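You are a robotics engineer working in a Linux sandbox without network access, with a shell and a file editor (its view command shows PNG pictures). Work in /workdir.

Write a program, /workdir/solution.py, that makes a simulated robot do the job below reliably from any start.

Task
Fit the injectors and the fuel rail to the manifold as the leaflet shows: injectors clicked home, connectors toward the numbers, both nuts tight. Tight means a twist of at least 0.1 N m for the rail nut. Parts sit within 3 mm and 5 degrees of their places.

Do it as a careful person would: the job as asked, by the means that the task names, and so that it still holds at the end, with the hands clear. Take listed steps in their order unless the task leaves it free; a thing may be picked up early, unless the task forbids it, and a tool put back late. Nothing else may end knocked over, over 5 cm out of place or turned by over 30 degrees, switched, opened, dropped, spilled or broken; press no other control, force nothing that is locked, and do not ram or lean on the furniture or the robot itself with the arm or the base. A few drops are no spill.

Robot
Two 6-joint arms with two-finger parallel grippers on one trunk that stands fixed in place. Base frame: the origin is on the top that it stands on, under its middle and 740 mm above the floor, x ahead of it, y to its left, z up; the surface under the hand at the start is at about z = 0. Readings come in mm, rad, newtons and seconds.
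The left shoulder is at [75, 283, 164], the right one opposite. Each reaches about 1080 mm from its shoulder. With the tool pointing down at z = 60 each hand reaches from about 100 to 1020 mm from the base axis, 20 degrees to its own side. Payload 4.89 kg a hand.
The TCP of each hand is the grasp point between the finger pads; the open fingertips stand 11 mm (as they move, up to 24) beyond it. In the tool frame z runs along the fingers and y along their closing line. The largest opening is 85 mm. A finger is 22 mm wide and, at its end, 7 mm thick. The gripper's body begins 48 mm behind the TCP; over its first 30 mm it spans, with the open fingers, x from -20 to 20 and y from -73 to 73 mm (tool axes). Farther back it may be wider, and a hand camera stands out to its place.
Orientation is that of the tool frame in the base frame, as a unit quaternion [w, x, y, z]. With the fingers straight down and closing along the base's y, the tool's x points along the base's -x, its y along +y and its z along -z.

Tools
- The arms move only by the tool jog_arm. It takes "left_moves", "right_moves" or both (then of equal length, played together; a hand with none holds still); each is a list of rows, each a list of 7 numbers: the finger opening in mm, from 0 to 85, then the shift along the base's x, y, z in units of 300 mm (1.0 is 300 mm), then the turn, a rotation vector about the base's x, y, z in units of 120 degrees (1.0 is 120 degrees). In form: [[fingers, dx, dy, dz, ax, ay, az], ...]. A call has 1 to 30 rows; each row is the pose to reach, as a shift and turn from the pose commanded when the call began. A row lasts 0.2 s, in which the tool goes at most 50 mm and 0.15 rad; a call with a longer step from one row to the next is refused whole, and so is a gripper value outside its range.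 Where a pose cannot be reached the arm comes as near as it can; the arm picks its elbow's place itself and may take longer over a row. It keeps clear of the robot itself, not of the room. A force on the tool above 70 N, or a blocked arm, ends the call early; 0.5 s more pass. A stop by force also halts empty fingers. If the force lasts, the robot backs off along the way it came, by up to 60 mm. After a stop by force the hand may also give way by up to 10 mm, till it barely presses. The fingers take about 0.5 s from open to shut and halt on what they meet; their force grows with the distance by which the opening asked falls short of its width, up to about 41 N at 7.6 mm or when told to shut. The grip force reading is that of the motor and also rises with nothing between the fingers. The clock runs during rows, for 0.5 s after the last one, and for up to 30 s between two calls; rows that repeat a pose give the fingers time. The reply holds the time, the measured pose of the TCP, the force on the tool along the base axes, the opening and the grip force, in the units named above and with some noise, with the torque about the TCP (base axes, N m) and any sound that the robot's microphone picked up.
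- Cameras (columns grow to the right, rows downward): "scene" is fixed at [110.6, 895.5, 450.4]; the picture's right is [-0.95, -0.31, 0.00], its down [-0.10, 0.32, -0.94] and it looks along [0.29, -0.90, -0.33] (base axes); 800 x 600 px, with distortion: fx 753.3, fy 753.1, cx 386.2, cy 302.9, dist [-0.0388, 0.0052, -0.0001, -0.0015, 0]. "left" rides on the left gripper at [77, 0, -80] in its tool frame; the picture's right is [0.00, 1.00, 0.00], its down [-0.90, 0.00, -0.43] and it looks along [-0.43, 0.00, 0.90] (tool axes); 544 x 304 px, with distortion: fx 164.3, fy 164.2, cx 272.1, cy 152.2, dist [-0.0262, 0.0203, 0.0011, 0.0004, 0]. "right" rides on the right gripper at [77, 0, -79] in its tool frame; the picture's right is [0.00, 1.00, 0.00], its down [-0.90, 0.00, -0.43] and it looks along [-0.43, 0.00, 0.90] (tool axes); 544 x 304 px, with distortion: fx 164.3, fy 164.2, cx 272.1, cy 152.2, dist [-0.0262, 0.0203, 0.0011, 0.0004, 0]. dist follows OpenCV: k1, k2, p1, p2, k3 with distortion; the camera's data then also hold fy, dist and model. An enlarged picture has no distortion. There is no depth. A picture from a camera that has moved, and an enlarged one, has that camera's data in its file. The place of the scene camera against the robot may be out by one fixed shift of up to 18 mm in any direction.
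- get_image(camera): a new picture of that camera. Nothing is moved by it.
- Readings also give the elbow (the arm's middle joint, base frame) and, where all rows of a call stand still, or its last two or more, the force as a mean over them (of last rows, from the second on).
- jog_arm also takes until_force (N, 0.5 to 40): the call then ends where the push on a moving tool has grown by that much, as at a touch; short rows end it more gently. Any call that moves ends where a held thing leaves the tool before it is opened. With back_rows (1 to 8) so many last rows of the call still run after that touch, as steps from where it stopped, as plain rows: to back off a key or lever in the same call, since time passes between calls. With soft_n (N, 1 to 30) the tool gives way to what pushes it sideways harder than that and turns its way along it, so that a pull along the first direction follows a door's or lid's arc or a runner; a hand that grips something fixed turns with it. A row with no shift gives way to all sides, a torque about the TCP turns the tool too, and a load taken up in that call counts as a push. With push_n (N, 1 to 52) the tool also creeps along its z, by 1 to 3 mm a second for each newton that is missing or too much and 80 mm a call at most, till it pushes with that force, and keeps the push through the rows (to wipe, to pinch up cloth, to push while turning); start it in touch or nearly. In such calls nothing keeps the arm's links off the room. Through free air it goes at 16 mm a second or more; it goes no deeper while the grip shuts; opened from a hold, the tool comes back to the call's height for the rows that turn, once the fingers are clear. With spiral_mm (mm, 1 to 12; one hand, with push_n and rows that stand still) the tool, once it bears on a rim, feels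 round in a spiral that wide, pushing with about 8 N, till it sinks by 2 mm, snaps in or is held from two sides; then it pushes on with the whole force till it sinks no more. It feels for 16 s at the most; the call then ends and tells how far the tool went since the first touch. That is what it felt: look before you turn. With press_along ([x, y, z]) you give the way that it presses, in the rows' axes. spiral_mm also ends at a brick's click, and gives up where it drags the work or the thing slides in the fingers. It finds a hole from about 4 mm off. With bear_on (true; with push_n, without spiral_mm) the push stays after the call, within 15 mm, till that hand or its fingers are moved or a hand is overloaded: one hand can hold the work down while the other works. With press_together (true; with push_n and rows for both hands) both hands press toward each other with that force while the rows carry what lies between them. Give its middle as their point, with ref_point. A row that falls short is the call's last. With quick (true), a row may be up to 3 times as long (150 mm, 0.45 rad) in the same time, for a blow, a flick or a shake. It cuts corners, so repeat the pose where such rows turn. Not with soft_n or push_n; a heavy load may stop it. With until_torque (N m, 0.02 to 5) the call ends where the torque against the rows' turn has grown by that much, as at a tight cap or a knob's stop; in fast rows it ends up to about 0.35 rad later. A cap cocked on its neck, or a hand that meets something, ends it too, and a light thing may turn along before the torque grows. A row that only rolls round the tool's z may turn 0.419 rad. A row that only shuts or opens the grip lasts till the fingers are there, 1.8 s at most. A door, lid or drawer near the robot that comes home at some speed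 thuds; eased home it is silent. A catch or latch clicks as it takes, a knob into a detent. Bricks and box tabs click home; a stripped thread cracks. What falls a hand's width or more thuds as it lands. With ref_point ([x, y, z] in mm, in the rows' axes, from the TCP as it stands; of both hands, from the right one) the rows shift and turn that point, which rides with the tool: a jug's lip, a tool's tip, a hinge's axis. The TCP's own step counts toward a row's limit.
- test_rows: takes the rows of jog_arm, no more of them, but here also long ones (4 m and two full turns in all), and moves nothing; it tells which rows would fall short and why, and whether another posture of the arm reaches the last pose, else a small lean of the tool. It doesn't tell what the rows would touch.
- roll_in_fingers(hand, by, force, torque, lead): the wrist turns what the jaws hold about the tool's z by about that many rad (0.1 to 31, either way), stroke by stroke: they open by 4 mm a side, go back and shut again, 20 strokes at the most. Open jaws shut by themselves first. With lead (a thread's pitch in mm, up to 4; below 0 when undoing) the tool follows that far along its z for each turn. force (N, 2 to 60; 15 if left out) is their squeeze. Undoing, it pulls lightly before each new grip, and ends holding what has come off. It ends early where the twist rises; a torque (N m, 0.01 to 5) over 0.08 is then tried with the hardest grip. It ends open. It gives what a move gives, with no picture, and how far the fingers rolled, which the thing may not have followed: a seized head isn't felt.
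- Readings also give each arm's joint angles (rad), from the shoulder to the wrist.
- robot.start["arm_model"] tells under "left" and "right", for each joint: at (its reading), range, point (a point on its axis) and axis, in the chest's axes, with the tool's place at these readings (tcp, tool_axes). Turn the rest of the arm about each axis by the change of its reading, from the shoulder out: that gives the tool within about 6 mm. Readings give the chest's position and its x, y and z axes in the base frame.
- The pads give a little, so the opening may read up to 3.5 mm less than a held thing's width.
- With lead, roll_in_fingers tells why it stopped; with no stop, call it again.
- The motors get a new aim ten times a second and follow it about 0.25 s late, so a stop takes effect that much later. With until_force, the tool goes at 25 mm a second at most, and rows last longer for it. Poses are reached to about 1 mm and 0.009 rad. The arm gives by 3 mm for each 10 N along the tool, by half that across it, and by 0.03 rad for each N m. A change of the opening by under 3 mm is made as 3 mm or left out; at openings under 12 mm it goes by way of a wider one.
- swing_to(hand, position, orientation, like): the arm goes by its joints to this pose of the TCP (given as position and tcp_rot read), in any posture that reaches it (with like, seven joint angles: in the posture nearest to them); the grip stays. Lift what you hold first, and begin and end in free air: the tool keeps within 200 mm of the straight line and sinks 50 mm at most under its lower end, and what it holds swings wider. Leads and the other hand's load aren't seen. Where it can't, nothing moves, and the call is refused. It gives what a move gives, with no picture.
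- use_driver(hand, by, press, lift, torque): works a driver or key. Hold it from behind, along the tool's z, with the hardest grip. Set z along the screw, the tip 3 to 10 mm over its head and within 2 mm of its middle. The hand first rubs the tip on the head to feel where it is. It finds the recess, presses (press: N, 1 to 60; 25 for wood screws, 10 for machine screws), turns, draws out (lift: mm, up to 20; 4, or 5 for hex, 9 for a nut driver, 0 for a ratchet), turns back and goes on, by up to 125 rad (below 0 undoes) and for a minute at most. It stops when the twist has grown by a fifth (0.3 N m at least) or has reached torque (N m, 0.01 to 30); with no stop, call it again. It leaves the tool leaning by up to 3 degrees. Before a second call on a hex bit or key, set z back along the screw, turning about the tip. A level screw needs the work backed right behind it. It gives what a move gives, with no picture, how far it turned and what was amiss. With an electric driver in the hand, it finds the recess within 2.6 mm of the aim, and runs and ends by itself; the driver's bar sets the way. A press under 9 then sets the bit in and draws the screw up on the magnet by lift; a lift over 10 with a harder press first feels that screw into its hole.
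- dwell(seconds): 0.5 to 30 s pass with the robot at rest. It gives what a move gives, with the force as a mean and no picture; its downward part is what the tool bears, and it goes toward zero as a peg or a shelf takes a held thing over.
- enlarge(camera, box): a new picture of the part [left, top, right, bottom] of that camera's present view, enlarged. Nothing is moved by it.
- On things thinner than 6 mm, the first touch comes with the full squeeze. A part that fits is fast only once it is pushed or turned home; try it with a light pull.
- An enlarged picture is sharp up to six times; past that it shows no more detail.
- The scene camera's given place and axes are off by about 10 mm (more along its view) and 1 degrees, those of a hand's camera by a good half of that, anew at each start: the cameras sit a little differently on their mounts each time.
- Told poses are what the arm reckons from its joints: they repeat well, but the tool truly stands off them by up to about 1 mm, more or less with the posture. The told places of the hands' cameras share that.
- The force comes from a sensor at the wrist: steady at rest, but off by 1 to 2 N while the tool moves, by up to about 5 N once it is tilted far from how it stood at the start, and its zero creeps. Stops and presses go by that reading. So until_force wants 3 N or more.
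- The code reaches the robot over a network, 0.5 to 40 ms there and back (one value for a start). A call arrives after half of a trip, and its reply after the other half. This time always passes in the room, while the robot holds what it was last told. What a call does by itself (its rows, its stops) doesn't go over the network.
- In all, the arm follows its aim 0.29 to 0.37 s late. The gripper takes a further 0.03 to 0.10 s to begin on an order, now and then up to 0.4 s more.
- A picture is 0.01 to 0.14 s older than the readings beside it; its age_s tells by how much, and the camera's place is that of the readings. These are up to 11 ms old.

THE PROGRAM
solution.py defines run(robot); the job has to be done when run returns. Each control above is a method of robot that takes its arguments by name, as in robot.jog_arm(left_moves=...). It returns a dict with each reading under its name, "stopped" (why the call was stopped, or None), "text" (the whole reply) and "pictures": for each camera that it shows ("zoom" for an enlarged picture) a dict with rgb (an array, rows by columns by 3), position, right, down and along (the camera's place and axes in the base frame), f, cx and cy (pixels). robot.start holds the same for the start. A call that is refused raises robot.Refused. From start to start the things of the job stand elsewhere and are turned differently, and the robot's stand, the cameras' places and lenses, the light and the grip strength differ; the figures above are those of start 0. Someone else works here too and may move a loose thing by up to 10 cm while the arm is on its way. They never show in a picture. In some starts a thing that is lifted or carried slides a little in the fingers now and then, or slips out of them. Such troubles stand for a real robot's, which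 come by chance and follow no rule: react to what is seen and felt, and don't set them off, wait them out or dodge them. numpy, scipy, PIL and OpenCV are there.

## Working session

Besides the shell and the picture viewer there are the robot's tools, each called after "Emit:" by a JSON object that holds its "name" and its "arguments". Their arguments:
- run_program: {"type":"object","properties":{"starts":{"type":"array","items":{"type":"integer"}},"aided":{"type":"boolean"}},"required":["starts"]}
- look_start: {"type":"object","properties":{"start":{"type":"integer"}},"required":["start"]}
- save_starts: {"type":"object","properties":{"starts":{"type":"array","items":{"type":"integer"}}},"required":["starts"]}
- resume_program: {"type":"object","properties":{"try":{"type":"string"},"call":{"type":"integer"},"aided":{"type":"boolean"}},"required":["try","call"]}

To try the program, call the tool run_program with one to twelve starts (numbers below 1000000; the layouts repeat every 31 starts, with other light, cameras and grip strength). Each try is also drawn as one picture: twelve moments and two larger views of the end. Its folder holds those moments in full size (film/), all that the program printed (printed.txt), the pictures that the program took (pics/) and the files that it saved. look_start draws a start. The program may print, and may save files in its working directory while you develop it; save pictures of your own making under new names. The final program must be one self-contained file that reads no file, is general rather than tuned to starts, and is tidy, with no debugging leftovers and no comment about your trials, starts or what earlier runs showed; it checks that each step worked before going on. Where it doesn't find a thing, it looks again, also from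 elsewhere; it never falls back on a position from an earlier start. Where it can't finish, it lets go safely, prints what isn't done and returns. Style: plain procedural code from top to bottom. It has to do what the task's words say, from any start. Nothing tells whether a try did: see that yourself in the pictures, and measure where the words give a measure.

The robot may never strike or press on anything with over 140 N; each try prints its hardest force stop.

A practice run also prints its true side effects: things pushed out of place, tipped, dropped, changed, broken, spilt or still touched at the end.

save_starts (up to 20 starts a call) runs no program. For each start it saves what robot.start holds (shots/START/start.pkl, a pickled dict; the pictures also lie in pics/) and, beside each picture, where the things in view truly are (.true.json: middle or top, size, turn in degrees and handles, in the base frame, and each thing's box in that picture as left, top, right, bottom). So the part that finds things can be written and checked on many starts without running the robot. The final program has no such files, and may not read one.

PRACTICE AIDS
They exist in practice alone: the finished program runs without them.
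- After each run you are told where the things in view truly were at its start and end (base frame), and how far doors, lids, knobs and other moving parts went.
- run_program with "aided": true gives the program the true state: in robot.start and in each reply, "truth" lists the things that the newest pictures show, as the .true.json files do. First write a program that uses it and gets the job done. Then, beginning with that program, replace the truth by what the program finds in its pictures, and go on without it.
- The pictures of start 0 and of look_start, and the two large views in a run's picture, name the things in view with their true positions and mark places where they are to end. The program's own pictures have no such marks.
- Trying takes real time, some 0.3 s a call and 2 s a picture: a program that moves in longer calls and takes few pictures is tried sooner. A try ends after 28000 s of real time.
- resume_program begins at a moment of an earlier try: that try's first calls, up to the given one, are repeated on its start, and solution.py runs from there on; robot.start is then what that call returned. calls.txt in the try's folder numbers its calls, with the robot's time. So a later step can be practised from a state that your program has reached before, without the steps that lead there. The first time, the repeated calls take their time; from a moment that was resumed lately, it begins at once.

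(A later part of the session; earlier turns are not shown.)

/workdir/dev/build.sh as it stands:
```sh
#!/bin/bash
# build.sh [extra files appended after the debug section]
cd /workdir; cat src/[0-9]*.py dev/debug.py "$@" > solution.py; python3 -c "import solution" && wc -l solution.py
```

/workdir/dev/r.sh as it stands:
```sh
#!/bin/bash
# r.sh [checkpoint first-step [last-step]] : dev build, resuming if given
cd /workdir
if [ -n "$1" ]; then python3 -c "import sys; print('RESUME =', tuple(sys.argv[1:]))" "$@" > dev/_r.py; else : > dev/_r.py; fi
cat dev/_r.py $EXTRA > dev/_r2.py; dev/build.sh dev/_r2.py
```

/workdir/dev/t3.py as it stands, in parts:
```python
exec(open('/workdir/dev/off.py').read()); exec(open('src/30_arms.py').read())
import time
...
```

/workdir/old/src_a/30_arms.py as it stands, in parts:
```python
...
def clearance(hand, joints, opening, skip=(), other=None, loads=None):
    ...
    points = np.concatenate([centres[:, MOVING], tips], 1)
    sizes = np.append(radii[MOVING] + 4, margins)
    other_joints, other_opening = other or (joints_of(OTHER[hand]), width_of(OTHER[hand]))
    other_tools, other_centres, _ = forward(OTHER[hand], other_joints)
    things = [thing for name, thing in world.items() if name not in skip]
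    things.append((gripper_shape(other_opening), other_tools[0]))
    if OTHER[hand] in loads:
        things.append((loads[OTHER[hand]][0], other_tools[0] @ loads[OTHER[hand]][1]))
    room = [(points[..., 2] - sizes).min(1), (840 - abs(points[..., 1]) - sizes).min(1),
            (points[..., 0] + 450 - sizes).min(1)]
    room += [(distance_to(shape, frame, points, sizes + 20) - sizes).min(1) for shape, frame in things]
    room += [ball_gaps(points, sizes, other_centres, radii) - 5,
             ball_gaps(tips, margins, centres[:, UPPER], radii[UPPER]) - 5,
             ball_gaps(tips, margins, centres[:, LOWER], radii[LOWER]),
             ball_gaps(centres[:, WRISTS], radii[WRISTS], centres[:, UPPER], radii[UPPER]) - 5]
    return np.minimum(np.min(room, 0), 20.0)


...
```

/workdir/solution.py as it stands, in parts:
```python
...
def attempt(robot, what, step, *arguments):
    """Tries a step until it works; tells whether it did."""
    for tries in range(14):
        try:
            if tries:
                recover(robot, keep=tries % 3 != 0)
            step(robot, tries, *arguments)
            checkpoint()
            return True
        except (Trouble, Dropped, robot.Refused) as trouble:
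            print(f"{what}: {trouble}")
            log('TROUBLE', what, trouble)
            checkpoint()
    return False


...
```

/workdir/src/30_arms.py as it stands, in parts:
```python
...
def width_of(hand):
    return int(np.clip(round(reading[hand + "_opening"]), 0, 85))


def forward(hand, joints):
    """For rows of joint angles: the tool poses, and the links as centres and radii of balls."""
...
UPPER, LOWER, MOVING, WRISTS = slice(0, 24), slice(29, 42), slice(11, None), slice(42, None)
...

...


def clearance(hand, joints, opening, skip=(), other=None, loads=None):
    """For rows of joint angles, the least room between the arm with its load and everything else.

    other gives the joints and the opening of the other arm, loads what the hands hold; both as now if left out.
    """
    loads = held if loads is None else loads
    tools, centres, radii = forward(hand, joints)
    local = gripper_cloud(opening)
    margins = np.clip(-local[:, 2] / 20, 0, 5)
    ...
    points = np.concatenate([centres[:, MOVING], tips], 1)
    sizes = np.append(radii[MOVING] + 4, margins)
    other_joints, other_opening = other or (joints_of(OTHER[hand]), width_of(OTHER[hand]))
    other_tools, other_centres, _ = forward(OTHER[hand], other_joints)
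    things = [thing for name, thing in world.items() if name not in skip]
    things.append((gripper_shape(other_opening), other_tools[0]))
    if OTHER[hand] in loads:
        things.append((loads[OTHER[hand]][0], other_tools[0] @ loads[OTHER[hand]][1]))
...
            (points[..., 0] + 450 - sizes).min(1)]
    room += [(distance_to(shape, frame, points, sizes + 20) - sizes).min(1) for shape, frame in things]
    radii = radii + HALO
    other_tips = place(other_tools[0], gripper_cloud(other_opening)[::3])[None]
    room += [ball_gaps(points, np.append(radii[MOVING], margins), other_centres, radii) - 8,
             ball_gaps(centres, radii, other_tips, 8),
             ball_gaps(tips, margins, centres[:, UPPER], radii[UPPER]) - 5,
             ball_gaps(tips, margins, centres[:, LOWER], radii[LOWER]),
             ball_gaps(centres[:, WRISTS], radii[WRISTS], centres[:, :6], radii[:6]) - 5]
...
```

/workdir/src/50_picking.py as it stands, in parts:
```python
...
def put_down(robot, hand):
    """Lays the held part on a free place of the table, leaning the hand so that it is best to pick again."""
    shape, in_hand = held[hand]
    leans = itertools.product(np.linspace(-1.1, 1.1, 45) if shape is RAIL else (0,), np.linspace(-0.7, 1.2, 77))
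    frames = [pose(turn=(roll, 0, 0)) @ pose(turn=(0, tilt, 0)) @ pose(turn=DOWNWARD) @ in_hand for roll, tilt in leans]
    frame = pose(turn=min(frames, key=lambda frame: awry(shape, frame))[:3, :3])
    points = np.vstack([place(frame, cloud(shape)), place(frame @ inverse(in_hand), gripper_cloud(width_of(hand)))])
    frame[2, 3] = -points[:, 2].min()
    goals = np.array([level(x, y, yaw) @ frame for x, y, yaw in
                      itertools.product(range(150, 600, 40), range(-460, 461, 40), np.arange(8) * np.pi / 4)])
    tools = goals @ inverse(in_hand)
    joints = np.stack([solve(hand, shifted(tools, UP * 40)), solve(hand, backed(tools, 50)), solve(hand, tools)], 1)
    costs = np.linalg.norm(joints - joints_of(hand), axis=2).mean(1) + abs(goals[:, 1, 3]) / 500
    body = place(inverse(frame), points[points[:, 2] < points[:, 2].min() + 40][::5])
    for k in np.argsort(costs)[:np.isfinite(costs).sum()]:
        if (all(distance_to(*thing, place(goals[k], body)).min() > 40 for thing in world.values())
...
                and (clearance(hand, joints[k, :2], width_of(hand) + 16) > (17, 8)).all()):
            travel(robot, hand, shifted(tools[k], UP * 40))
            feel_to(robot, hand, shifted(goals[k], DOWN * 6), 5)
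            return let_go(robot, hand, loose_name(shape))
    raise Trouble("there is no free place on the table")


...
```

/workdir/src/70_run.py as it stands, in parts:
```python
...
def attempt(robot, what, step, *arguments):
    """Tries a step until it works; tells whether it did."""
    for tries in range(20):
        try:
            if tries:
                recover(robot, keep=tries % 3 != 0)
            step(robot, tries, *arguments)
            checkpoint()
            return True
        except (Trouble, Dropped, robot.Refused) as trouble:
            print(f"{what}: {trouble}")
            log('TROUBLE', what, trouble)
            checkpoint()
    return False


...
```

View /workdir/pics/a.png

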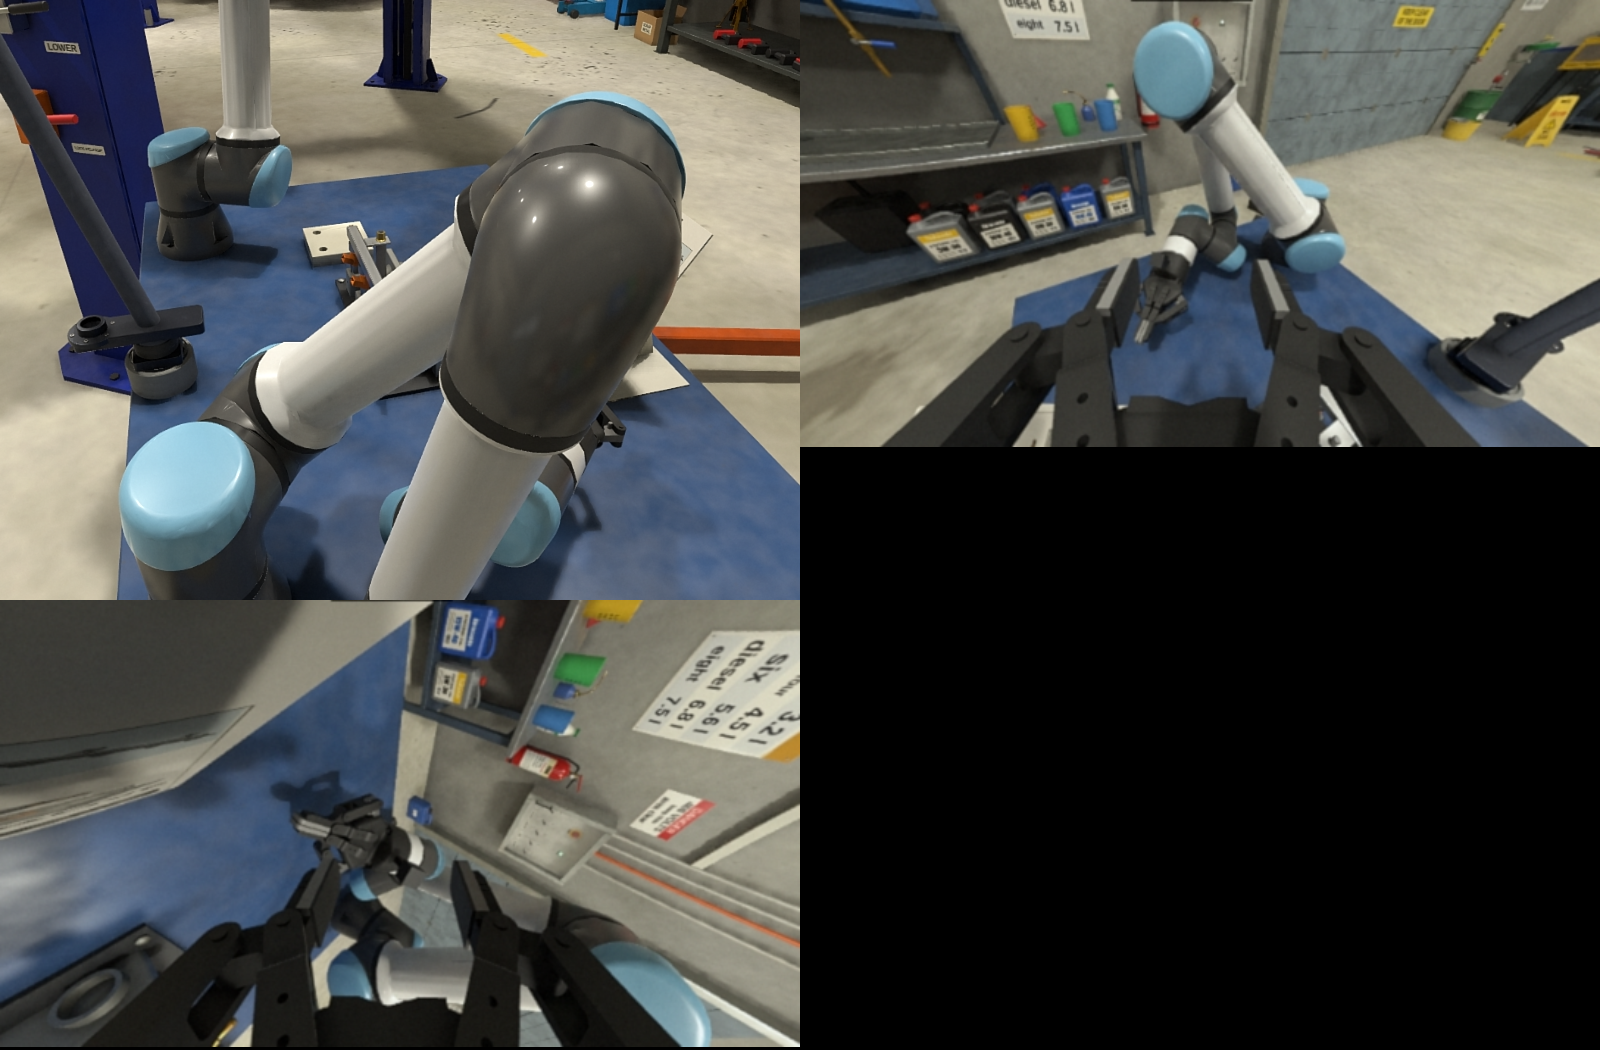

